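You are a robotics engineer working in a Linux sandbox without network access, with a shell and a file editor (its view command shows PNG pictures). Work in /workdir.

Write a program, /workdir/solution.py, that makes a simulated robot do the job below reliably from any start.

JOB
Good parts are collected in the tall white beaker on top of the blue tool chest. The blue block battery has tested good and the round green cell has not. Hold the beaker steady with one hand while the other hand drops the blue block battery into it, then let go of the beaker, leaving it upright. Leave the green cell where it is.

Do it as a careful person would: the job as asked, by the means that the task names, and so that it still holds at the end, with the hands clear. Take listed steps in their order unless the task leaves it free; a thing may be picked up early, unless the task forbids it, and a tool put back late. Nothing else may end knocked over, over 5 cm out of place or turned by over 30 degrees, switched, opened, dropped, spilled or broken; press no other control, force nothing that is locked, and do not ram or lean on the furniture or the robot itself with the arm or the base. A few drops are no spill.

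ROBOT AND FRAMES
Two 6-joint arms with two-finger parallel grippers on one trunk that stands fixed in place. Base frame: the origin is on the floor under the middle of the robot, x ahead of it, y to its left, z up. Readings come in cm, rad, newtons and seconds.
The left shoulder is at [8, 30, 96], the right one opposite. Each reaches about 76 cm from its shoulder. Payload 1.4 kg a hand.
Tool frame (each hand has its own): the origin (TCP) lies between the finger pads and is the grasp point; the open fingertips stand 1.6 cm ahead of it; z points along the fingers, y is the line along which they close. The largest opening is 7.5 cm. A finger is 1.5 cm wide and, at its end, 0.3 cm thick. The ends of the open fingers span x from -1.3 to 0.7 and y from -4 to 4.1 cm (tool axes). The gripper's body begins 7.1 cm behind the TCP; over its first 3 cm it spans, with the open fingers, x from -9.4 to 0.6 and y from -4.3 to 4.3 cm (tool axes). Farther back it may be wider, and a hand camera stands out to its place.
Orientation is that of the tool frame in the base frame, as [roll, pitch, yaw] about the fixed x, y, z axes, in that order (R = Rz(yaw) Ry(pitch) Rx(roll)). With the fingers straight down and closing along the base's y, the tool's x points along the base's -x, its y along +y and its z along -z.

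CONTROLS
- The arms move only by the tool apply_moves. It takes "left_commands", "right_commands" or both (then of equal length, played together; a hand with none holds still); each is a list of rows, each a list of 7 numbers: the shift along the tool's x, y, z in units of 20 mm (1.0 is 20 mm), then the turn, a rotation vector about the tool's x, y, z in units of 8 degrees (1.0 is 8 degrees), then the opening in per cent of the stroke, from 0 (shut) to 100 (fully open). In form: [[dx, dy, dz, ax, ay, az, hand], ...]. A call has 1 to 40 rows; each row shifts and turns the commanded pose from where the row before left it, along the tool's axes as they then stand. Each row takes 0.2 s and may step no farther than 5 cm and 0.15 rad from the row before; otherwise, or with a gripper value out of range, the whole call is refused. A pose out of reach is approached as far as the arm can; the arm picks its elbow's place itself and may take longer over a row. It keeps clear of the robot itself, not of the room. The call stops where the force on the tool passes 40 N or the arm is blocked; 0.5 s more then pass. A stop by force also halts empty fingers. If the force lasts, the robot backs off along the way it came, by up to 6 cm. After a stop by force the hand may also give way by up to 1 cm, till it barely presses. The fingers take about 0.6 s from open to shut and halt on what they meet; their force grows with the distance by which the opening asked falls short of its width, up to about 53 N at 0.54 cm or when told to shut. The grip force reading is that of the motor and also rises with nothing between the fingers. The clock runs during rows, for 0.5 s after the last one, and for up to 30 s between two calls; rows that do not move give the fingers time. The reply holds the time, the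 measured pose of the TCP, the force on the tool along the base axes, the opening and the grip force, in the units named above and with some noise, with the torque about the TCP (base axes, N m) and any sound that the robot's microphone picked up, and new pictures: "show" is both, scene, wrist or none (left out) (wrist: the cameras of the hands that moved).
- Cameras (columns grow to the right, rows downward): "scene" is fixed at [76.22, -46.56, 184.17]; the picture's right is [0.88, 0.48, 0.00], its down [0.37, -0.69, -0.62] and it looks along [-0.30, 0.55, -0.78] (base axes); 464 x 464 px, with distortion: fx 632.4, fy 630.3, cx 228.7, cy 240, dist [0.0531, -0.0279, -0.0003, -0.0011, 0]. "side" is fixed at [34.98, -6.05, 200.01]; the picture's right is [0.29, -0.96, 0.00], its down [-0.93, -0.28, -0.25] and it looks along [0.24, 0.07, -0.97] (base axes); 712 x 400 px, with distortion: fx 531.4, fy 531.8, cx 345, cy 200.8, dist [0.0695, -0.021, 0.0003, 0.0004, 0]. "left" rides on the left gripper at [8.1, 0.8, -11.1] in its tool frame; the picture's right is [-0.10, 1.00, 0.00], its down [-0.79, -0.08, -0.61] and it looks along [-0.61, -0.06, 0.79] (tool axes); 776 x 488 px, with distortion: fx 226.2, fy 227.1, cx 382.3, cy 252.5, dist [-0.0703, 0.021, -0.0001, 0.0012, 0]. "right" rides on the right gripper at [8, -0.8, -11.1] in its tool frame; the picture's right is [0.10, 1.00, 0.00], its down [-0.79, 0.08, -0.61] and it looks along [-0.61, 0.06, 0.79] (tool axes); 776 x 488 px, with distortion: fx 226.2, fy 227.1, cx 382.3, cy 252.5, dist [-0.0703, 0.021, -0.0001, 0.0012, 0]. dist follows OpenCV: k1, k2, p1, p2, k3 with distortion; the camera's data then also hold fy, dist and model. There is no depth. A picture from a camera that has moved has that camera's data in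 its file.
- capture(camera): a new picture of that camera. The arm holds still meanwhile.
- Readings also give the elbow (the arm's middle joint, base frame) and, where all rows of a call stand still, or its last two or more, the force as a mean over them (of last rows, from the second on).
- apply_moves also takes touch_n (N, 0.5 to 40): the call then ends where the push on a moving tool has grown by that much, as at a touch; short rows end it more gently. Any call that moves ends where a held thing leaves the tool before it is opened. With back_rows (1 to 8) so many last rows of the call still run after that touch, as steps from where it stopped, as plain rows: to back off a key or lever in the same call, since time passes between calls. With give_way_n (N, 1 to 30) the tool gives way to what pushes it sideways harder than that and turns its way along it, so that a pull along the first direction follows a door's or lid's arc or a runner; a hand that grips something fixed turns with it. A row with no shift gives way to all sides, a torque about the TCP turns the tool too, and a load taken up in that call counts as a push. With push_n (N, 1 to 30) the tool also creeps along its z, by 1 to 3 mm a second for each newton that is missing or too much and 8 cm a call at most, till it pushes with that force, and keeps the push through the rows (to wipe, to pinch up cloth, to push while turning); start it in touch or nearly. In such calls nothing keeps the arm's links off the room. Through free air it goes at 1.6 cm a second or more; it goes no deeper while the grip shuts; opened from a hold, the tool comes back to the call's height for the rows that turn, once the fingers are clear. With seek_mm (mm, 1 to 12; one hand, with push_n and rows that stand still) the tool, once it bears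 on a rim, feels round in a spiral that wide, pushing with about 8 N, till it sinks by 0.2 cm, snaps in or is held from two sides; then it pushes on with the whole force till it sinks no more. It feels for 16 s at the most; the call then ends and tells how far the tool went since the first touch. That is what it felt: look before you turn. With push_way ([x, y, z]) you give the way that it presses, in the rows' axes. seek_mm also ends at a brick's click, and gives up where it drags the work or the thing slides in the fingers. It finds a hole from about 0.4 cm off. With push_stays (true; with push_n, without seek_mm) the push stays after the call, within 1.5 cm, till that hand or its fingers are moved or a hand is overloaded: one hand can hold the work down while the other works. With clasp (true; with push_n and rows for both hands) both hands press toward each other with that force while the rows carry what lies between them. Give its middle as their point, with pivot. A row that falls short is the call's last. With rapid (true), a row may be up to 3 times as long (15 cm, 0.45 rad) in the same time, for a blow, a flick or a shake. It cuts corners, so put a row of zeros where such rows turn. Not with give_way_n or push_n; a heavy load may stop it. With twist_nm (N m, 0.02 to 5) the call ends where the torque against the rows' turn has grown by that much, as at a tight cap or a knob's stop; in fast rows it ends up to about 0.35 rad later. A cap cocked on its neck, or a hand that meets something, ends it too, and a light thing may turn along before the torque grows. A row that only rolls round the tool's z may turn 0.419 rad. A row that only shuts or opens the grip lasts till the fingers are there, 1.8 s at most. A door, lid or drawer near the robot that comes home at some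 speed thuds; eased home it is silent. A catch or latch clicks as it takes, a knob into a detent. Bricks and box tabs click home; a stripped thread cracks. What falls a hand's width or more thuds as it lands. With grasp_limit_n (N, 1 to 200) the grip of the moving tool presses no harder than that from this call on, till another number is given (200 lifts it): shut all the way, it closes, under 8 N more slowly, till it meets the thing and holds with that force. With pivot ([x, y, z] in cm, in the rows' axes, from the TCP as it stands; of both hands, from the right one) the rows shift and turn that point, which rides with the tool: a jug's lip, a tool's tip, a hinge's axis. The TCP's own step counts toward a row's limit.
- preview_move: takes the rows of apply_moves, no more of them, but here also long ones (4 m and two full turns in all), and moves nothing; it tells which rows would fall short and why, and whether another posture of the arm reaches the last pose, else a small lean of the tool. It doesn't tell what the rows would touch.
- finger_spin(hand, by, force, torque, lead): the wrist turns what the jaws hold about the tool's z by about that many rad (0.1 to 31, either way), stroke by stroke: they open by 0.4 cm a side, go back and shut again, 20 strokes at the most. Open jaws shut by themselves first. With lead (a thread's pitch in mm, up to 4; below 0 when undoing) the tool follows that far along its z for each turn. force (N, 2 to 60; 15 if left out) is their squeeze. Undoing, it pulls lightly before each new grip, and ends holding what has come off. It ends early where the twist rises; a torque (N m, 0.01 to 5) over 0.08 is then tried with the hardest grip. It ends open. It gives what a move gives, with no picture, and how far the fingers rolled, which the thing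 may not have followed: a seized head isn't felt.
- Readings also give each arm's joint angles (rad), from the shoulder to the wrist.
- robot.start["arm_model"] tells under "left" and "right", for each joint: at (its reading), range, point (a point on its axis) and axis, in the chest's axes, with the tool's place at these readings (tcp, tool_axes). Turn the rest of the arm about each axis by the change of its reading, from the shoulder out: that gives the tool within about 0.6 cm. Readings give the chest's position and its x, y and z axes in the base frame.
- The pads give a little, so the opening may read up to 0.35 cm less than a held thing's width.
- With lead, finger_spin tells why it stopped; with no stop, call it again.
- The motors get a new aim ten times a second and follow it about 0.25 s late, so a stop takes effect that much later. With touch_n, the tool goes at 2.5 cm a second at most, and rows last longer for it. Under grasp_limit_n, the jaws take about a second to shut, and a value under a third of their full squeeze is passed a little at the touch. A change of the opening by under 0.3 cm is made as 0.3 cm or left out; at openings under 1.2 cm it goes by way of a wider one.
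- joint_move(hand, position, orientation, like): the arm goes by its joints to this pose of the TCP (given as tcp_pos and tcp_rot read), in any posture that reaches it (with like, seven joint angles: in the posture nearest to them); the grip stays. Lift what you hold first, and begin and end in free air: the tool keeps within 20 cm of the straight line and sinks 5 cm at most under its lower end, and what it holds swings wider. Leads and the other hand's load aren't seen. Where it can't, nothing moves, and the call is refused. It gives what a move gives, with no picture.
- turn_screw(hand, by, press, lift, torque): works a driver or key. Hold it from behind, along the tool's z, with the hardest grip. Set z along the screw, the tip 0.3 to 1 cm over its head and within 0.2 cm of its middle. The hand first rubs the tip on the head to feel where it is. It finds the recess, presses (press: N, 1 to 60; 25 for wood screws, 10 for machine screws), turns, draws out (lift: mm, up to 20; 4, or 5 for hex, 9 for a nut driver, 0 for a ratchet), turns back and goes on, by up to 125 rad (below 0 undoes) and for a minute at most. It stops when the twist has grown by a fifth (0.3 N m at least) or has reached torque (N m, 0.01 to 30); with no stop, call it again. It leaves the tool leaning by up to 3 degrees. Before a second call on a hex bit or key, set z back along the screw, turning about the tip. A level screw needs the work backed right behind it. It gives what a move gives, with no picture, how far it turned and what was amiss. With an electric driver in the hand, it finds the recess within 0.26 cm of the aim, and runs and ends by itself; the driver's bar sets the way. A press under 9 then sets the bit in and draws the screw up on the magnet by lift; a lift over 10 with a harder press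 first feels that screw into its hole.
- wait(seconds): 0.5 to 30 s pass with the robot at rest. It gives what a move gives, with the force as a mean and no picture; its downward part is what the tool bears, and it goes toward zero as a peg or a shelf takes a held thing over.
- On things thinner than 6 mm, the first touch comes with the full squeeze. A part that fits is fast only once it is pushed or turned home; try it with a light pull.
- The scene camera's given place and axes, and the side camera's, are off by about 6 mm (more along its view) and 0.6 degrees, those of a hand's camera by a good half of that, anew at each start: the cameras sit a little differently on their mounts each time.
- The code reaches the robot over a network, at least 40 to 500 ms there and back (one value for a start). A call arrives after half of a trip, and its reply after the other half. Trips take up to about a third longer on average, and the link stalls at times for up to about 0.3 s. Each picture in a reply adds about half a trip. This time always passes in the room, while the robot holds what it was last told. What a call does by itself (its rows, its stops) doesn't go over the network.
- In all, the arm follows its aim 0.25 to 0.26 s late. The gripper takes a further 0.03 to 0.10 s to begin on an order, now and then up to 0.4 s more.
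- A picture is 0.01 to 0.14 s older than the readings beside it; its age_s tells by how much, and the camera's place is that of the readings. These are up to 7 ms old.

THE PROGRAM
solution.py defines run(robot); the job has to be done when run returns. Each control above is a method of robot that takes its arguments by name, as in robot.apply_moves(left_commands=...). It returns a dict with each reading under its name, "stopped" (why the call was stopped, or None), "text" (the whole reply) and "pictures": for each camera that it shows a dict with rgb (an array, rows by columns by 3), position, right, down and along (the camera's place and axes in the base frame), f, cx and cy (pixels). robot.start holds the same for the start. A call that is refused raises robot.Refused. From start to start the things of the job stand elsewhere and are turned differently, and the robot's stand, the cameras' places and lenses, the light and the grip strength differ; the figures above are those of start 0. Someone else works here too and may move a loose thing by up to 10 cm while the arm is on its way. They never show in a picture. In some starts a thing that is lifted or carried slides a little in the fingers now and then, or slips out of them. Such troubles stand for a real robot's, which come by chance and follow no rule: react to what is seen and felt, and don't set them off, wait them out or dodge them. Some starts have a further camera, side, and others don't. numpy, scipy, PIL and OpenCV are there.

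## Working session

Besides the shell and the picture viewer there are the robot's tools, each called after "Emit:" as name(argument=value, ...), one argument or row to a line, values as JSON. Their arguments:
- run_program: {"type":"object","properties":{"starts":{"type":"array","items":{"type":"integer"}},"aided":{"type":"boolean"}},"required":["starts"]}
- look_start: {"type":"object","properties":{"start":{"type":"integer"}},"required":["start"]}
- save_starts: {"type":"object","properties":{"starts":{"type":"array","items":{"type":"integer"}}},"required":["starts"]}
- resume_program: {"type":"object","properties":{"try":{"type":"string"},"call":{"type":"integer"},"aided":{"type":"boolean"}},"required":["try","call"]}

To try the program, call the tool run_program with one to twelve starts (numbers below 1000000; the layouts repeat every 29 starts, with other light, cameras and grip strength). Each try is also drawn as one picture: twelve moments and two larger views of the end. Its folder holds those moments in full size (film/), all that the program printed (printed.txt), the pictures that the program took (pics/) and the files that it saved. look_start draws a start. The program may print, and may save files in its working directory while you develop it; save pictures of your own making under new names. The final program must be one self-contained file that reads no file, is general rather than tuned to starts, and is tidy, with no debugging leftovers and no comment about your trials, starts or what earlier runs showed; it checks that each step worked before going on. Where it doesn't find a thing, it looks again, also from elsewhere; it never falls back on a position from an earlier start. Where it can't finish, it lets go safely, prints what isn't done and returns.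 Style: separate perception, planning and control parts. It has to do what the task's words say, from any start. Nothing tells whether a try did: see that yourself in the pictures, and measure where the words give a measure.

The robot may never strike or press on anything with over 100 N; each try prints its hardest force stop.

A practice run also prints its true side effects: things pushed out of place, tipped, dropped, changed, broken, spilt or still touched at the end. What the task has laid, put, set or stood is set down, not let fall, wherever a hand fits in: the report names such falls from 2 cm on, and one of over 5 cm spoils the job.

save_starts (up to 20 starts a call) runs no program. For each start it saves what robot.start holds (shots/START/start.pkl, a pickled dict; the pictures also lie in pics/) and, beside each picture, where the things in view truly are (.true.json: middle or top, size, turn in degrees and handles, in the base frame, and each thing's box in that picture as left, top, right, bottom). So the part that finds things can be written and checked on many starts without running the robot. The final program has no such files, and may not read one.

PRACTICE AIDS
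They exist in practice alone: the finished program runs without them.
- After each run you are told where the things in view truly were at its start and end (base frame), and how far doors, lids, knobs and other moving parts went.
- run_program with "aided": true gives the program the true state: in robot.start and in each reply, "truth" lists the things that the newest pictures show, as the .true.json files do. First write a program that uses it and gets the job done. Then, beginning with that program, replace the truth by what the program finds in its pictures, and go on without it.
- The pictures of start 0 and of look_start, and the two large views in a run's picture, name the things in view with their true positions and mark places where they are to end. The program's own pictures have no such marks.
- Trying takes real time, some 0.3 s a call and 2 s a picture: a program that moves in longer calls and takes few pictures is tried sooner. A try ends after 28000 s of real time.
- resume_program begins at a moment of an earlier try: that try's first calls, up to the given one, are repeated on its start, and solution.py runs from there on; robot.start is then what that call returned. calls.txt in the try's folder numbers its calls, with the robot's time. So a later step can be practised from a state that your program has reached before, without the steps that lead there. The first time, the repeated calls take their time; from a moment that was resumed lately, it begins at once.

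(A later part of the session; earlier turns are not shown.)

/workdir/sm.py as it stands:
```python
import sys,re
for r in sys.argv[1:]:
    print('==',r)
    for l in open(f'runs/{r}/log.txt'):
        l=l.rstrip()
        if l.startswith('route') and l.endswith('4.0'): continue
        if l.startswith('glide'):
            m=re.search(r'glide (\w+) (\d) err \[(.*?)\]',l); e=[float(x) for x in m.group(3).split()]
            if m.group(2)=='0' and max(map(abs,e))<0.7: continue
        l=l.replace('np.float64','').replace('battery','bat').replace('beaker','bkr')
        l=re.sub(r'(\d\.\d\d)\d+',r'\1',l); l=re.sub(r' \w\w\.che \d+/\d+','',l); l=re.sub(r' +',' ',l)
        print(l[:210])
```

```bash
cd /workdir && ls && wc -l dev/*.py && cat build.sh && python3 sm.py 018_start9 018_start114 2>&1 | head -150
```

```text
__pycache__
build.sh
dev
dry.py
dump.py
ed.py
ev.py
kin_check.py
lib.py
mont.py
mp.py
old
pics
ref.py
rp.py
runs
shots
slide.py
sm.py
solution.py
start0
t1.py
t10.py
t11.py
t12.py
t13.py
t14.py
t15.py
t16.py
t17.py
t18.py
t19.py
t2.py
t3.py
t4.py
t5.py
t6.py
t7.py
t8.py
t9.py
util.py
v
   69 dev/base.py
   53 dev/dbg.py
   21 dev/e1.py
   53 dev/e2.py
   16 dev/e3.py
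   70 dev/p0_head.py
  446 dev/p1_percep.py
  177 dev/p1b_scene.py
  180 dev/p2_plan.py
  297 dev/p2b_stance.py
  106 dev/p3_route.py
  480 dev/p4_control.py
 1968 total
cd /workdir; cat dev/p0_head.py dev/p1_percep.py dev/p1b_scene.py dev/p2_plan.py dev/p2b_stance.py dev/p3_route.py dev/p4_control.py dev/dbg.py > solution.py; echo "NO_SIDE=${1:-False}" >> solution.py; python3 -m py_compile solution.py
== 018_start9
t=12 look all seen batbeache: bea [ 64.91 -11.7 ] bat [ 61.49 -27.43] 7 4.45 sc.bea 56/59 sc.bat 6/13 le.bea 64/64 le.bat 13/19 ri.bea 55/59 ri.bat 22/22 TRUE bat [61.4, -27.2, 98.4] y4 t0 bkr [64.4, -11.4, 102
('right', (10.04), 'relay', array([62.47, -1.33, -0.05]), 'shift', array([0., 0., 0.]))
t=30 look right bat seen batbeache: bea [ 64.88 -11.73] bat [ 61.64 -27.55] 6 4.45 sc.bea 56/59 sc.bat 9/13 ri.bea 41/48 ri.bat 24/26 TRUE bat [61.4, -27.2, 98.4] y4 t0 bkr [64.4, -11.4, 102.5] y6 t0
t=40 look right bat seen batbeache: bea [ 64.87 -11.75] bat [ 61.61 -27.58] 7 4.45 sc.bea 54/59 sc.bat 9/13 ri.bea 30/46 ri.bat 24/24 TRUE bat [61.4, -27.2, 98.4] y4 t0 bkr [64.4, -11.4, 102.5] y6 t0
bat width 1.68 tilt 59.99 cost 0.00
t=68 look right chest seen beache: bea [ 64.95 -11.73] sc.bea 56/59 ri.bea 41/45 TRUE bat [60.5, -0.5, 100.8] y-3 t1 bkr [64.4, -11.4, 102.5] y6 t0
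glide right 0 err [0.15 0.17 0.98] trim [ 0.13 -0.01 0.35] [1.1, 1.4, 3.6]
glide right 1 err [0.25 0.24 1.01] trim [ 0.02 -0.11 -0.31] [6.8, 6.0, 5.4]
glide right 2 err [0.25 0.2 1.03] trim [-0.14 -0.23 -0.85] [5.8, 4.6, 2.9]
glide right 0 err [-0.1 -0.12 -0.82] trim [-0.26 -0.31 -1. ] [5.1, 3.9, 2.0]
t=90 look all seen batbeache: bea [ 64.99 -11.85] bat [62.21 -0.77] 2 4.45 sc.bea 56/59 sc.bat 13/13 le.bea 63/63 le.bat 27/28 ri.bea 53/58 ri.bat 28/28 TRUE bat [61.6, -0.3, 98.4] y-2 t0 bkr [64.4, -11.4, 102.
('right', (5.00), 'relay', None, 'shift', array([0., 0., 0.]))
t=101 look right bkr seen batbeache: bea [ 65. -11.85] bat [62.3 -0.78] 20 4.45 sc.bea 56/59 sc.bat 11/13 ri.bea 55/56 ri.bat 18/24 TRUE bat [61.6, -0.3, 98.4] y-2 t0 bkr [64.4, -11.4, 102.5] y6 t0
Setback: the right hand can't get at the bkr.
t=115 look all seen batbeache: bea [ 64.98 -11.86] bat [62.2 -0.75] 15 4.45 sc.bea 56/59 sc.bat 11/12 le.bea 64/64 le.bat 22/28 ri.bea 54/58 ri.bat 25/29 TRUE bat [61.6, -0.3, 98.4] y-2 t0 bkr [64.4, -11.4, 102
('right', (6.10), 'relay', None, 'shift', array([0., 0., 0.]))
t=126 look right bkr seen batbeache: bea [ 64.98 -11.86] bat [62.31 -0.83] 19 4.45 sc.bea 55/59 sc.bat 12/12 ri.bea 56/58 ri.bat 18/32 TRUE bat [61.6, -0.3, 98.4] y-2 t0 bkr [64.4, -11.4, 102.5] y6 t0
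t=133 look right bkr seen batbeache: bea [ 65. -11.84] bat [62.2 -0.86] -11 4.45 sc.bea 43/46 sc.bat 12/12 ri.bea 40/42 ri.bat 22/32 TRUE bat [61.6, -0.3, 98.4] y-2 t0 bkr [64.4, -11.4, 102.5] y6 t0
Setback: the right hand can't get at the bkr.
t=146 look all seen batbeache: bea [ 64.97 -11.85] bat [62.11 -0.66] -9 4.45 sc.bea 55/59 sc.bat 12/12 le.bea 62/63 le.bat 28/28 ri.bea 54/58 ri.bat 22/28 TRUE bat [61.6, -0.3, 98.4] y-2 t0 bkr [64.4, -11.4, 10
('right', (6.47), 'relay', None, 'shift', array([0., 0., 0.]))
t=155 look right bkr seen batbeache: bea [ 64.98 -11.84] bat [62.08 -0.73] -8 4.45 sc.bea 48/54 sc.bat 12/12 ri.bea 45/46 ri.bat 2/10 TRUE bat [61.6, -0.3, 98.4] y-2 t0 bkr [64.4, -11.4, 102.5] y6 t0
t=162 look right bkr seen batbeache: bea [ 64.99 -11.84] bat [62.16 -0.82] -11 4.45 sc.bea 40/43 sc.bat 12/12 ri.bea 34/36 ri.bat 12/12 TRUE bat [61.6, -0.3, 98.4] y-2 t0 bkr [64.4, -11.4, 102.5] y6 t0
t=166 look right bkr seen batbeache: bea [ 64.99 -11.85] bat [62.18 -0.82] -9 4.45 sc.bea 35/39 sc.bat 12/12 ri.bea 36/37 ri.bat 15/17 TRUE bat [61.6, -0.3, 98.4] y-2 t0 bkr [64.4, -11.4, 102.5] y6 t0
pinch width 0.7 35.8 expected 1.11 tilt 75.0
t=175 look right bkr seen batbeache: bea [ 65.25 -11.52] bat [62.22 -0.81] -8 4.45 sc.bea 36/38 sc.bat 11/11 ri.bea 30/39 ri.bat 11/15 TRUE bat [61.6, -0.3, 98.4] y-2 t0 bkr [64.7, -11.1, 102.6] y2 t1
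held plan ((1.24), array([0., 0., 0.]))
t=182 look left bat seen batbeache: bea [ 65.28 -11.43] bat [62.11 -0.64] -6 4.45 sc.bea 36/38 sc.bat 11/11 le.bea 35/46 le.bat 29/29 TRUE bat [61.6, -0.3, 98.4] y-2 t0 bkr [64.8, -11.0, 102.6] y1 t1
t=186 look left bat seen batbeache: bea [ 65.28 -11.38] bat [62.03 -0.61] -4 4.45 sc.bea 36/38 sc.bat 11/11 le.bea 23/30 le.bat 16/22 TRUE bat [61.6, -0.3, 98.4] y-2 t0 bkr [64.8, -11.0, 102.6] y1 t1
bat width 1.68 tilt 59.99 cost 0.04
glide left 0 err [ 0.06 0.07 -0.74] trim [ 0.15 0.03 -0.07] [-0.1, 0.2, -1.8]
t=202 look left bkr seen beache: bea [ 65.29 -11.27] sc.bea 29/38 TRUE bat [61.5, -9.2, 119.2] y-20 t29 bkr [64.9, -10.9, 102.6] y1 t2
t=206 look left bkr seen beache: bea [ 65.31 -11.24] sc.bea 28/37 le.bea 20/20 TRUE bat [64.1, -10.1, 115.7] y-20 t30 bkr [64.9, -10.9, 102.6] y0 t2
t=211 look left bkr seen beache: bea [ 65.28 -11.21] sc.bea 26/35 le.bea 27/30 TRUE bat [65.3, -10.1, 111.4] y-21 t30 bkr [64.9, -10.8, 102.6] y0 t2
room in mouth 2.01 cost 1.06 tilt 90.0
t=215 heard: thud
glide right 0 err [ 0.02 0.08 -0.92] trim [ 0.02 0.02 -0.41] [0.4, 0.3, -2.8]
t=236 look all seen beache: bea [ 65.52 -11.19] sc.bea 55/58 le.bea 62/65 ri.bea 55/60 TRUE bat [66.8, -10.7, 98.8] y-21 t0 bkr [65.0, -10.8, 102.5] y-1 t0
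Done: the bat is in the bkr, which stands upright and free.
== 018_start114
t=13 look all seen batbeache: bea [50.2 36.62] bat [55.04 18.97] 132 4.45 sc.bea 69/70 sc.bat 15/18 le.bea 64/65 le.bat 16/24 ri.bea 53/67 ri.bat 31/32 TRUE bat [55.5, 19.0, 98.4] y-46 t0 bkr [50.5, 36.6, 102.5
('left', (16.97), 'relay', None, 'shift', array([-2.32, -3.5 , 0. ]))
t=27 look left bkr seen batbeache: bea [50.27 36.62] bat [55.13 18.93] 132 4.45 sc.bea 52/59 sc.bat 0/0 le.bea 50/60 le.bat 20/23 TRUE bat [55.5, 19.0, 98.4] y-46 t0 bkr [50.5, 36.6, 102.5] y133 t0
t=34 look left bkr seen batbeache: bea [50.28 36.58] bat [55.13 18.87] 132 4.45 sc.bea 35/41 sc.bat 0/0 le.bea 53/63 le.bat 19/24 TRUE bat [55.5, 19.0, 98.4] y-46 t0 bkr [50.5, 36.6, 102.5] y133 t0
t=42 look left bkr seen batbeache: bea [50.31 36.53] bat [55.18 18.82] 131 4.45 sc.bea 31/34 sc.bat 0/0 le.bea 55/64 le.bat 19/24 TRUE bat [55.5, 19.0, 98.4] y-46 t0 bkr [50.5, 36.6, 102.5] y133 t0
pinch width 0.4 16.9 expected 0.50 tilt 45.0
t=53 look left bkr seen batbeache: bea [50.24 36.75] bat [55.16 18.81] 131 4.45 sc.bea 33/35 sc.bat 0/0 le.bea 53/59 le.bat 17/24 TRUE bat [55.5, 19.0, 98.4] y-46 t0 bkr [50.4, 36.9, 102.5] y132 t0
held plan ((14.50), array([-2.32, -3.5 , 0. ]))
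t=71 look left bkr seen batbeache: bea [47.8 33.4] bat [55.24 18.78] 132 4.45 sc.bea 31/36 sc.bat 0/0 le.bea 51/63 le.bat 15/25 TRUE bat [55.5, 19.0, 98.4] y-46 t0 bkr [48.0, 33.5, 102.6] y132 t1
t=84 look right bat seen batbeache: bea [47.56 33.16] bat [54.9 18.63] 132 4.45 sc.bea 33/35 sc.bat 0/0 ri.bea 40/50 ri.bat 31/32 TRUE bat [55.5, 19.0, 98.4] y-46 t0 bkr [48.0, 33.4, 102.6] y132 t1
t=90 look right bat seen batbeache: bea [47.59 33.03] bat [57.55 21.17] 99 4.45 sc.bea 31/35 sc.bat 0/0 ri.bea 33/45 ri.bat 18/20 TRUE bat [55.5, 19.0, 98.4] y-46 t0 bkr [48.0, 33.4, 102.6] y132 t1
t=98 look right bat seen batbeache: bea [47.62 32.98] bat [56.79 20.52] 38 2.55 sc.bea 30/34 sc.bat 0/0 ri.bea 38/44 ri.bat 19/22 TRUE bat [55.5, 19.0, 98.4] y-46 t0 bkr [48.0, 33.4, 102.6] y132 t1
Setback: the right hand can't get at the bat.
t=112 look all seen batbeache: bea [47.55 32.96] bat [54.68 18.38] 129 4.45 sc.bea 31/35 sc.bat 0/0 ri.bea 41/65 ri.bat 31/32 TRUE bat [55.5, 19.0, 98.4] y-46 t0 bkr [48.0, 33.4, 102.6] y132 t1
held plan ((4.40), array([0., 0., 0.]))
t=121 look right bat seen batbeache: bea [47.55 32.94] bat [54.73 18.42] 130 4.45 sc.bea 30/34 sc.bat 0/0 ri.bea 37/51 ri.bat 24/26 TRUE bat [55.5, 19.0, 98.4] y-46 t0 bkr [48.0, 33.3, 102.6] y132 t1
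t=126 look right bat seen batbeache: bea [47.56 32.9 ] bat [54.81 18.39] 131 4.45 sc.bea 32/36 sc.bat 0/0 ri.bea 27/45 ri.bat 13/17 TRUE bat [55.5, 19.0, 98.4] y-46 t0 bkr [48.0, 33.3, 102.6] y132 t1
bat width 2.6 tilt 75.0 cost 0.94
glide right 0 err [-0.03 -0.01 -0.81] trim [ 0.06 0.02 -0.22] [4.3, 5.0, 0.5]
t=143 look right bkr seen beache: bea [47.58 32.87] sc.bea 30/34 TRUE bat [46.2, 28.4, 118.7] y-16 t23 bkr [48.0, 33.3, 102.6] y132 t1
t=147 look right bkr seen beache: bea [47.59 32.85] sc.bea 29/34 ri.bea 18/20 TRUE bat [47.2, 31.1, 114.8] y-16 t24 bkr [48.0, 33.3, 102.6] y132 t1
glide right 1 err [ 0.19 0.04 -0.56] trim [-0.06 -0.01 0.53] [5.9, 7.0, 0.5]
glide right 2 err [-0.02 0.01 -0.36] trim [-0.16 -0.03 0.76] [4.1, 5.8, -1.1]
t=155 look right bkr seen beache: bea [47.58 32.83] sc.bea 29/34 ri.bea 32/32 TRUE bat [47.5, 32.0, 110.1] y-16 t22 bkr [48.0, 33.3, 102.6] y132 t1
room in mouth 1.52 cost 2.16 tilt 99.0
t=159 heard: thud
glide right 0 err [-0.26 -0.6 1.73] trim [-0.11 -0.03 0.83] [1.0, 1.2, -0.8]
glide left 0 err [-0.25 -0.02 -0.94] trim [ 0.05 -0.07 -0.17] [-3.4, 0.0, -3.7]
t=176 look left bkr seen beache: bea [50.22 36.61] sc.bea 32/37 le.bea 42/61 TRUE bat [49.9, 35.3, 99.0] y-19 t37 bkr [50.7, 37.0, 102.7] y132 t2
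t=188 look all seen beache: bea [50.21 36.75] sc.bea 69/70 le.bea 61/63 ri.bea 55/66 TRUE bat [49.9, 35.3, 98.9] y-19 t35 bkr [50.7, 37.2, 102.5] y132 t0
Done: the bat is in the bkr, which stands upright and free.
```

```bash
cd /workdir && cat dev/p0_head.py dev/p1_percep.py
```

```text
"""Hold the beaker by its rim with one hand and drop the block battery into it with the other.

Lengths are in cm and angles in rad, in the robot's base frame.
"""
import copy
from dataclasses import dataclass, replace

import cv2
import numpy as np
from scipy.sparse.csgraph import shortest_path
from scipy.spatial.transform import Rotation

UP = np.array([0.0, 0.0, 1.0])
DEG = np.pi / 180
SIDES = ("left", "right")
STROKE = 7.5

# Sizes of the furniture and of the things of the job.
TOP_Z = 96.0                         # the mat on the chest
MAT_HALF = np.array([22.1, 33.1])    # half its depth and width, inside the lip
LIP_WIDTH, LIP_HEIGHT = 1.0, 0.9
BEAKER_HEIGHT, RIM_RADIUS, FOOT_RADIUS, WALL = 13.0, 4.8, 4.45, 0.25
RIM_Z = TOP_Z + BEAKER_HEIGHT
STANDING, ON_EDGE, FLAT = (2.55, 1.7, 4.45), (4.45, 1.7, 2.55), (4.45, 2.55, 1.7)


def heading(angle):
    """Level unit vectors at these azimuths."""
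    angle = np.asarray(angle, float)
    return np.stack([np.cos(angle), np.sin(angle), np.zeros_like(angle)], -1)


def azimuth(vector):
    return np.arctan2(vector[..., 1], vector[..., 0])


def dot(a, b):
    return np.einsum("...i,...i->...", a, b)


def length(vector):
    return np.sqrt(dot(vector, vector))


def turned(vector, angle):
    """Vectors turned about the vertical."""
    c, s = np.cos(angle), np.sin(angle)
    x, y = c * vector[..., 0] - s * vector[..., 1], s * vector[..., 0] + c * vector[..., 1]
    return np.stack([x, y, np.broadcast_to(vector[..., 2], x.shape)], -1)


def transposed(matrix):
    return np.swapaxes(matrix, -1, -2)


def foot(place):
    """The point on the mat for places given as (x, y, yaw)."""
    return place * [1, 1, 0] + TOP_Z * UP


def apart(place, other):
    """The distance on the mat between places."""
    return length((place - other)[..., :2])


def grid(*axes):
    """Every combination of the values on these axes, one a row."""
    return np.stack(np.meshgrid(*axes, indexing="ij"), -1).reshape(-1, len(axes))


# ======================================================================================
# Perception: outlines of known shapes are laid on the edges in the pictures
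# ======================================================================================

BLUE, BRIGHT, ANY = range(3)         # an edge has blue inside, brighter inside, or any contrast
EDGE_SCALE = (0.05, 0.05, 0.04)      # the slope at which an edge counts as half sure
EDGE_BLOOM = np.array([0.4, 0.5, 0.0])   # pixels by which an edge shows outside its place
DIRECTIONS = 16


@dataclass
class Outline:
    """Points on a thing's edges; seen from the camera, the inside is left of each tangent."""
    points: np.ndarray
    tangents: np.ndarray
    kinds: np.ndarray
    shown: np.ndarray


@dataclass
class Chest:
    place: np.ndarray
    name, roughness = "chest", 0.1

    def outline(self, place, eye):
        """The line between the mat and the blue lip."""
        local, inward = [], []
        for axis, count in ((0, 30), (1, 20)):
            for side, along in grid([-1, 1], np.linspace(-0.96, 0.96, count)):
                local.append(np.r_[np.roll([side, along], axis) * MAT_HALF, 0])
                inward.append(np.r_[np.roll([-side, 0], axis), 0])
        yaw = place[..., None, 2]
        points = foot(place)[..., None, :] + turned(np.array(local), yaw)
        inward = turned(np.array(inward), yaw)
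        height = eye[..., None, 2] - TOP_Z - LIP_HEIGHT
        over_lip = dot(eye[..., None, :] - points, inward) < 0
        points = points + over_lip[..., None] * (LIP_HEIGHT * UP - LIP_WIDTH * (height < 0)[..., None] * inward)
        return Outline(points, np.cross(UP, inward), np.full(len(local), BLUE), over_lip | (height > 0.5))

    def hides(self, eye, points):
        """Whether the blue lip lies on the line of sight to these points, before or behind them."""
        eye, points = self.local(eye), self.local(points)
        rays = points - eye
        blur = 0.1 + 0.003 * length(rays)
        entry = (np.maximum(np.abs(eye[:2]) - MAT_HALF, 0) / (np.abs(rays[..., :2]) + 1e-6)).max(-1)
        slope = rays[..., :2] / np.maximum(-rays[..., 2:], 1e-3)
        high, low = ((np.abs(eye[:2] + (eye[2] - z)[..., None] * slope) - MAT_HALF).max(-1)
                     for z in (LIP_HEIGHT + blur, -blur))
        return ((entry > 0) & (eye[2] + entry * rays[..., 2] < LIP_HEIGHT + blur)
                | (np.maximum(high, low) > -blur) & (np.minimum(high, low) < LIP_WIDTH + blur))

    def local(self, points):
        """Points in the chest's axes: depth, side and height over the mat."""
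        return turned(points - foot(self.place), -self.place[2])

    def admits(self, places):
        """Whether a thing can be at these places."""
        return (np.abs(self.local(foot(places))[..., :2]) < MAT_HALF - 0.4).all(-1)

    def places(self, step, inset):
        """Places all over the mat."""
        half = MAT_HALF - inset
        local = grid(np.arange(-half[0], half[0], step), np.arange(-half[1], half[1], step), [0.0])
        return (turned(local, self.place[2]) + self.place) * [1, 1, 0]


@dataclass
class Beaker:
    place: np.ndarray
    name, roughness = "beaker", 0.1

    def outline(self, place, eye):
        """The rim, both flanks and the near side of the foot."""
        base = foot(place)[..., None, :]
        to_eye = eye[..., None, :] - base
        facing, height = azimuth(to_eye), to_eye[..., 2]
        taper = (RIM_RADIUS - FOOT_RADIUS) / BEAKER_HEIGHT
        flank = np.arccos(np.clip((FOOT_RADIUS + taper * height) / length(to_eye[..., :2]), 0, 0.99))
        around, rise = np.linspace(-np.pi, np.pi, 36, endpoint=False), np.linspace(0.1, 0.95, 14)
        angle = facing + np.concatenate([around + 0 * flank, flank + 0 * rise, -flank + 0 * rise,
                                         flank * np.linspace(-0.8, 0.8, 6)], -1)
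        z = BEAKER_HEIGHT * np.r_[np.ones(36), rise, rise, np.zeros(6)]
        on_rim, on_foot = z == BEAKER_HEIGHT, z == 0
        points = base + (FOOT_RADIUS + taper * z - 0.2 * on_foot)[:, None] * heading(angle) + z[:, None] * UP
        tangents = np.where((on_rim | on_foot)[:, None], heading(angle + np.pi / 2), UP)
        from_above = height > BEAKER_HEIGHT + 0.06 * length(to_eye)
        shown = ~on_rim | from_above | (np.cos(angle - facing) > np.cos(flank))
        return Outline(points, tangents, np.where(on_rim & from_above, BRIGHT, ANY), shown)

    def hides(self, eye, points):
        """Whether the beaker stands between the eye and these points."""
        rays, centre = points - eye, (self.place - eye)[:2]
        span = length(rays[..., :2]) + 1e-6
        along = rays[..., :2] @ centre / span
        half_chord = np.sqrt(np.maximum((RIM_RADIUS + 0.2) ** 2 - centre @ centre + along ** 2, 0))
        leaves = np.minimum((along + half_chord) / span, 1)
        return ((half_chord > 0) & (along > 0) & (along - half_chord < span)
                & (eye[2] + leaves * rays[..., 2] < RIM_Z + 0.2))

    def admits(self, places):
        return apart(places, self.place) > FOOT_RADIUS


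@dataclass
class Battery:
    place: np.ndarray
    size: tuple = STANDING
    name, roughness = "battery", 0.12

    def outline(self, place, eye):
        """The silhouette of the block."""
        half, axes = np.array(self.size) / 2, np.eye(3)
        local, first, second = [], [], []
        for k in range(3):
            for a, b in grid([-1, 1], [-1, 1]):
                u, v = a * axes[(k + 1) % 3], b * axes[(k + 2) % 3]
                for along in np.linspace(-0.7, 0.7, 1 + int(1.7 * self.size[k])):
                    local.append((u + v + along * axes[k] + UP) * half)
                    first.append(u)
                    second.append(v)
        yaw = place[..., None, 2]
        points = foot(place)[..., None, :] + turned(np.array(local), yaw)
        first, second = turned(np.array(first), yaw), turned(np.array(second), yaw)
        to_eye = eye[..., None, :] - points
        sees_first, sees_second = dot(to_eye, first) > 0, dot(to_eye, second) > 0
        tangents = np.cross(first, second) * np.where(sees_first, 1, -1)[..., None]
        return Outline(points, tangents, np.full(len(local), BLUE), sees_first != sees_second)

    def core(self):
        """Points spread through the block's inside."""
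        local = (grid(*[[-0.3, 0, 0.3]] * 3) + UP / 2) * self.size
        return foot(self.place) + turned(local, self.place[2])

    def hides(self, eye, points):
        return np.zeros(points.shape[:-1], bool)


@dataclass
class Fingers:
    """Both fingertips, in tool axes; their place is (opening, 0, 0)."""
    place: np.ndarray
    name, roughness = "fingers", 0.0
    CORNERS = np.array([(-4.0, 0.0, -3.3), (-0.72, 0.0, 1.37), (0.62, 0.0, 1.38), (0.62, 0.29, 1.35),
                        (0.64, 0.74, -1.33), (0.64, 1.51, -3.2)])
    COUNTS = (8, 3, 1, 7, 6)

    def outline(self, place, eye):
        """The silhouettes of the dark fingers against what lies behind them."""
        steps = np.repeat(np.diff(self.CORNERS, axis=0), self.COUNTS, 0)
        share = np.concatenate([(np.arange(count) + 0.7) / (count + 0.4) for count in self.COUNTS])
        one = np.repeat(self.CORNERS[:-1], self.COUNTS, 0) + share[:, None] * steps
        outward = np.repeat([[0, 0.5, 0], [0, -0.5, 0]], len(one), 0)
        points = np.vstack([one, one * [1, -1, 1]]) + place[..., None, :1] * outward
        tangents = np.vstack([steps, steps * [-1, 1, -1]])
        return Outline(points, tangents / length(tangents)[:, None], np.full(len(outward), BRIGHT),
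                       np.ones(points.shape[:-1], bool))


class View:
    """One picture with its lens and its edges.

    name is the camera's error in the belief, and pose(error) gives the camera's place and axes.
    blockers are balls (x, y, z, radius) that fill the robot's parts.
    """

    def __init__(self, picture, name, pose, blockers):
        self.name, self.pose, self.blockers = name, pose, blockers
        self.focal = np.array([picture["f"], picture.get("fy", picture["f"])])
        self.centre = np.array([picture["cx"], picture["cy"]])
        self.dist = np.array(picture.get("dist", np.zeros(5)), float)
        rgb = cv2.GaussianBlur(np.asarray(picture["rgb"], np.float32), (0, 0), 0.8)
        self.size = np.array(rgb.shape[1::-1])
        red, green, blue = cv2.split(rgb)
        blueness = np.clip((blue - np.maximum(red, 0.9 * green)) / (blue + red + 20), 0, 0.3)
        greenness = np.clip((green - np.maximum(red, 0.75 * blue)) / (green + red + 20), 0, 0.3)
        self.tint = blueness - greenness
        layers = np.dstack([blueness, np.log(rgb + 25)])
        self.slopes = [cv2.Sobel(layers, cv2.CV_32F, dx, 1 - dx, scale=0.125) for dx in (1, 0)]
        self.maps = {}

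    def project(self, points, pose):
        """Pixels of points (..., n, 3), and whether they lie in the picture."""
        eye, axes = pose
        local = (points - eye[..., None, :]) @ transposed(axes)
        depth = np.maximum(local[..., 2], 0.5)
        x, y = local[..., 0] / depth, local[..., 1] / depth
        k1, k2, p1, p2, k3 = self.dist
        r2 = np.minimum(x * x + y * y, 5.0)
        gain = 1 + r2 * (k1 + r2 * (k2 + r2 * k3))
        u = (x * gain + 2 * p1 * x * y + p2 * (r2 + 2 * x * x)) * self.focal[0] + self.centre[0]
        v = (y * gain + 2 * p2 * x * y + p1 * (r2 + 2 * y * y)) * self.focal[1] + self.centre[1]
        inside = (depth > 1) & (r2 < 5) & (u > 3) & (v > 3) & (u < self.size[0] - 4) & (v < self.size[1] - 4)
        return np.stack([u, v], -1), inside

    def trace(self, outline, pose):
        """Pixels, inward normals and visibility of an outline."""
        pixels, inside = self.project(outline.points, pose)
        step = self.project(outline.points + 0.05 * outline.tangents, pose)[0] - pixels
        normals = step[..., ::-1] * [1, -1] / (length(step)[..., None] + 1e-9)
        return pixels - EDGE_BLOOM[outline.kinds][..., None] * normals, normals, inside & outline.shown

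    def clear(self, eye, points, things):
        """Whether neither the robot nor one of these things stands between the eye and the points."""
        rays, centres = points - eye, self.blockers[:, :3] - eye
        reach = length(rays)[..., None]
        nearest = rays @ centres.T / reach
        along = np.clip(nearest, 0, reach)
        hidden = (dot(centres, centres) - 2 * along * nearest + along ** 2 < self.blockers[:, 3] ** 2).any(-1)
        for thing in things:
            hidden |= thing.hides(eye, points)
        return ~hidden

    def unhidden(self, eye, thing, things):
        """Which points of a thing's outline neither the robot nor the other things hide."""
        others = [other for other in things if other is not thing]
        return self.clear(eye, thing.outline(thing.place, eye).points, others)

    @staticmethod
    def sample(image, pixels):
        flat = pixels.reshape(-1, 2).astype(np.float32)
        padded = np.resize(flat, (-(-len(flat) // 1000), 1000, 2))
        values = cv2.remap(image, padded, None, cv2.INTER_LINEAR)
        return values.reshape(-1, *image.shape[2:])[:len(flat)].reshape(pixels.shape[:-1] + image.shape[2:])

    @staticmethod
    def edge_rater(dx, dy, kind):
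        """From the layers' slopes, a function that rates an edge of this kind (0 to 1) by its normal."""
        if kind == ANY:
            xx, xy, yy = (dot(a[..., 1:], b[..., 1:]) for a, b in ((dx, dx), (dx, dy), (dy, dy)))
        else:
            x, y = (d[..., 0].copy() if kind == BLUE else dot(d[..., 1:], np.float32([1, 1, 1]) / 3) for d in (dx, dy))

        def rate(c, s):
            if kind == ANY:
                across = np.abs(c * c * xx + 2 * c * s * xy + s * s * yy)
                slope = np.sqrt(across) - np.sqrt(np.abs(xx + yy - across))
            else:
                slope = c * x + s * y - np.abs(c * y - s * x)
            slope = np.maximum(slope, 0)
            return slope / (slope + EDGE_SCALE[kind])
        return rate

    def edge_maps(self, kind, slack):
        """At half size, for each direction, how near a fitting edge each pixel is."""
        if (kind, slack) not in self.maps:
            if slack == 0:
                rate = self.edge_rater(*self.slopes, kind)
                normals = heading(np.arange(DIRECTIONS) * 2 * np.pi / DIRECTIONS).astype(np.float32)
                maps = [cv2.dilate(rate(c, s), np.ones((2, 2), np.uint8))[1::2, 1::2] for c, s, _ in normals]
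            else:
                maps = [cv2.GaussianBlur(cv2.dilate(fine, np.ones((2 * slack + 1,) * 2, np.uint8)), (0, 0), 0.6 * slack)
                        for fine in self.edge_maps(kind, 0)]
            self.maps[kind, slack] = np.array(maps)
        return self.maps[kind, slack]

    def support(self, outline, pose, tolerance, clear):
        """How far the edges speak for each of many outlines that may lie off by tolerance pixels."""
        slack = min((0, 1, 2, 3, 5, 8), key=lambda half: abs(2 * half + 1 - tolerance))
        pixels, normals, shown = self.trace(outline, pose)
        column, row = np.moveaxis(np.clip(pixels / 2 + 0.25, 0, self.size // 2 - 1).astype(int), -1, 0)
        direction = np.rint(azimuth(normals) * DIRECTIONS / (2 * np.pi)).astype(int) % DIRECTIONS
        values = np.zeros(shown.shape)
        for kind in np.unique(outline.kinds):
            values += (outline.kinds == kind) * self.edge_maps(kind, slack)[direction, row, column]
        return ((values - 0.12) * (shown & clear)).sum(-1) / np.maximum(outline.shown.sum(-1), 1)

    def nearest_edges(self, pixels, normals, kinds, reach, units):
        """Offset along each normal to the likeliest edge within reach, in units of so many pixels, and its rating."""
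        offsets = np.arange(-reach, reach + 0.1, 0.5)
        tangents = normals[:, ::-1] * [1, -1]
        spots = (pixels[:, None, None] + offsets[:, None, None] * (units * normals)[:, None, None]
                 + np.array([-1.5, 0, 1.5])[:, None] * tangents[:, None, None])
        dx, dy = (self.sample(image, spots).mean(2) for image in self.slopes)
        rating = np.choose(kinds[:, None], [self.edge_rater(dx, dy, kind)(normals[:, :1], normals[:, 1:])
                                            for kind in (BLUE, BRIGHT, ANY)])
        left, middle, right = rating[:, :-2], rating[:, 1:-1], rating[:, 2:]
        peaks = middle * ((middle > left) & (middle >= right))
        rows, best = np.arange(len(pixels)), np.argmax(peaks / (1 + (2 * offsets[1:-1] / reach) ** 2), 1)
        bend = np.minimum(left + right - 2 * middle, -1e-6)[rows, best]
        return offsets[1:-1][best] + np.clip(0.25 * (left - right)[rows, best] / bend, -0.25, 0.25), peaks[rows, best]


class Belief:
    """Named values, the things' places and the cameras' errors, with their joint covariance."""

    def __init__(self, sizes):
        ends = np.cumsum(list(sizes.values()))
        self.index = {name: np.arange(end - size, end) for (name, size), end in zip(sizes.items(), ends)}
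        self.mean, self.cov = np.zeros(ends[-1]), np.eye(ends[-1])

    def __getitem__(self, name):
        return self.mean[self.index[name]]

    def reset(self, name, value, sigma):
        index = self.index[name]
        self.mean[index] = value
        self.cov[index] = self.cov[:, index] = 0
        self.loosen(name, sigma)

    def loosen(self, name, sigma):
        self.cov[self.index[name], self.index[name]] += np.square(sigma)

    def spread(self, name):
        """A matrix that turns unit noise into this value's uncertainty."""
        return np.linalg.cholesky(self.cov[np.ix_(self.index[name], self.index[name])]).T


@dataclass
class Fit:
    mean: np.ndarray
    cov: np.ndarray
    met: dict           # for each view and thing, how many outline points lie on an edge
    in_view: dict       # how many could have
    weight: dict        # and what each counts, which is less for a thing that shows small

    def share(self, name, least=12):
        """The largest share of a thing's outline that lies on edges, over the views that show it."""
        return max((self.met[key] / max(count, least) for key, count in self.in_view.items() if key[1] == name),
                   default=0)

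    def evidence(self, name):
        """How many more outline points of a thing, or in a view, lie on edges than chance could put there."""
        return sum(max(self.weight[key] * (self.met[key] - 0.35 * count), -3)
                   for key, count in self.in_view.items() if name in key)

    def is_close(self, name):
        """Whether nearly all of a thing's outline lies on edges in a fixed view, or most of it in all views."""
        counts = {key[0]: (self.met[key], count) for key, count in self.in_view.items() if key[1] == name}
        return (any(met >= 0.9 * max(count, 25) for camera, (met, count) in counts.items() if camera not in SIDES)
                or sum(met - 0.72 * count for met, count in counts.values()) > 0)

    def covers(self, name, least=16):
        """Whether some view has enough of a thing's outline in sight to tell if it is there."""
        return any(count >= least for key, count in self.in_view.items() if key[1] == name)


def edge_terms(belief, mean, view, thing, clear, reach):
    """For one outline in one view: offsets to the edges, their ratings and how they change with the belief.

    Offsets count in pixels, or in the outline's roughness (cm) where a thing is so near that this is more.
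    """
    index = np.r_[belief.index[view.name], belief.index[thing.name]]
    trial = mean[index] + 1e-4 * np.eye(len(index) + 1, len(index), -1)
    pose = view.pose(trial[:, :-3])
    outline = thing.outline(trial[:, -3:], pose[0])
    pixels, normals, shown = view.trace(outline, pose)
    used = shown.all(0) & clear & (np.ptp(np.broadcast_to(outline.kinds, shown.shape), axis=0) == 0)
    slopes = np.zeros((used.sum(), len(mean)))
    if not used.any():
        return np.zeros(0), np.zeros(0), slopes
    pixels, normals, kinds = pixels[:, used], normals[0, used], np.broadcast_to(outline.kinds, shown.shape)[0, used]
    units = np.clip(thing.roughness * view.focal[0] / length(outline.points[0, used] - pose[0][0]), 1, 3)[:, None]
    slopes[:, index] = dot(pixels[1:] - pixels[0], normals).T / 1e-4 / units
    return (*view.nearest_edges(pixels[0], normals, kinds, reach, units), slopes)


def fit_outlines(belief, views, things, reach, start=None):
    """The belief adjusted till the things' outlines lie on edges that are at most reach pixels away."""
    mean = belief.mean if start is None else start
    prior = np.linalg.inv(belief.cov)
    pairs = []
    for view in views:
        eye = view.pose(mean[belief.index[view.name]])[0]
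        for thing in things:
            pairs.append((view, thing, view.unhidden(eye, thing, things)))
    for reach in (*np.geomspace(reach, 3, 4), 3, 3):
        terms = [edge_terms(belief, mean, *pair, reach) for pair in pairs]
        offsets, ratings, slopes = (np.concatenate(part) for part in zip(*terms))
        step = np.zeros(len(mean))
        for _ in range(4):
            weights = ratings / (1 + ((offsets - slopes @ step) / (0.3 * reach)) ** 2) ** 2 / (0.4 * reach) ** 2
            information = slopes.T * weights @ slopes + prior
            step = np.linalg.solve(information, slopes.T * weights @ offsets + prior @ (belief.mean - mean))
        mean = mean + step
    keys = [(view.name, thing.name) for view, thing, _ in pairs]
    met = [((np.abs(offset - slope @ step) < 1.3) & (rating > 0.15)).sum() for offset, rating, slope in terms]
    in_view = [len(offset) for offset, _, _ in terms]
    weight = [min(0.2 * view.focal[0] / length(foot(thing.place) - view.pose(mean[belief.index[view.name]])[0]), 1)
              for view, thing, _ in pairs]
    return Fit(mean, np.linalg.inv(information), *(dict(zip(keys, values)) for values in (met, in_view, weight)))


def climb(score, candidates, spread, tolerance, rounds=3):
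    """The best few candidates and their scores, found by trying ever closer around the leaders."""
    random = np.random.default_rng(0)
    for k in range(rounds):
        scores = np.concatenate([score(part, tolerance / 2 ** k)
                                 for part in np.array_split(candidates, 1 + len(candidates) // 1500)])
        leaders = np.argsort(-scores)[:max(40 >> k, 8)]
        best, scores = candidates[leaders], scores[leaders]
        scatter = random.normal(size=(800, len(spread))) @ spread / 2 ** k
        candidates = np.vstack([best, best[random.integers(len(best), size=len(scatter))] + scatter])
    return best, scores


def find_camera(belief, view, things, tolerance):
    """The fit for a camera that may be far off, with the things taken as known."""
    index, mean, spread = belief.index[view.name], belief[view.name], 1.3 * belief.spread(view.name)
    clear = [view.unhidden(view.pose(mean)[0], thing, things) for thing in things]

    def oddness(errors):
        return length((errors - mean) @ np.linalg.inv(spread)) ** 2

    def score(errors, pixels):
        pose = view.pose(errors)
        outlines = (thing.outline(np.tile(thing.place, (len(errors), 1)), pose[0]) for thing in things)
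        return (sum(view.support(outline, pose, pixels, part) for outline, part in zip(outlines, clear))
                - 0.003 * oddness(errors))

    errors = mean + np.random.default_rng(1).normal(size=(2500, len(mean))) @ spread
    fits = []
    for error in (mean, *climb(score, errors, 0.35 * spread, tolerance)[0][:3]):
        start = belief.mean.copy()
        start[index] = error
        fits.append(fit_outlines(belief, [view], things, 6, start))
    return max(fits, key=lambda fit: sum(fit.met.values()) - 0.4 * sum(fit.in_view.values())
               - 0.25 * oddness(fit.mean[index]))


def find_thing(belief, views, thing, places, spread, others):
    """The thing at the place, near one of these, that the views speak for most; and its score."""
    poses = [view.pose(belief[view.name]) for view in views]
    middle = foot(places.mean(0))

    def score(candidates, tolerance):
        total = np.zeros(len(candidates))
        for view, pose in zip(views, poses):
            seen = view.clear(pose[0], foot(candidates) + 2 * UP, ()) if others else np.ones(len(candidates), bool)
            outline = thing.outline(candidates[seen], pose[0])
            clear = sum(other.hides(pose[0], outline.points) for other in others) == 0
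            total[seen] += view.support(outline, pose, tolerance * view.focal[0] / length(middle - pose[0]), clear)
        return total - sum(~other.admits(candidates) for other in others)

    best, scores = climb(score, places, np.diag(spread), 1.3 * spread[0])
    return replace(thing, place=best[0]), scores[0]


def rigid_pose(eye, axes):
    """The pose function of a camera whose error is a small turn and a shift."""
    return lambda error: (eye + error[..., 3:], axes @ Rotation.from_rotvec(error[..., :3]).as_matrix())


def given_pose(picture):
    return np.array(picture["position"], float), np.array([picture[k] for k in ("right", "down", "along")], float)
```

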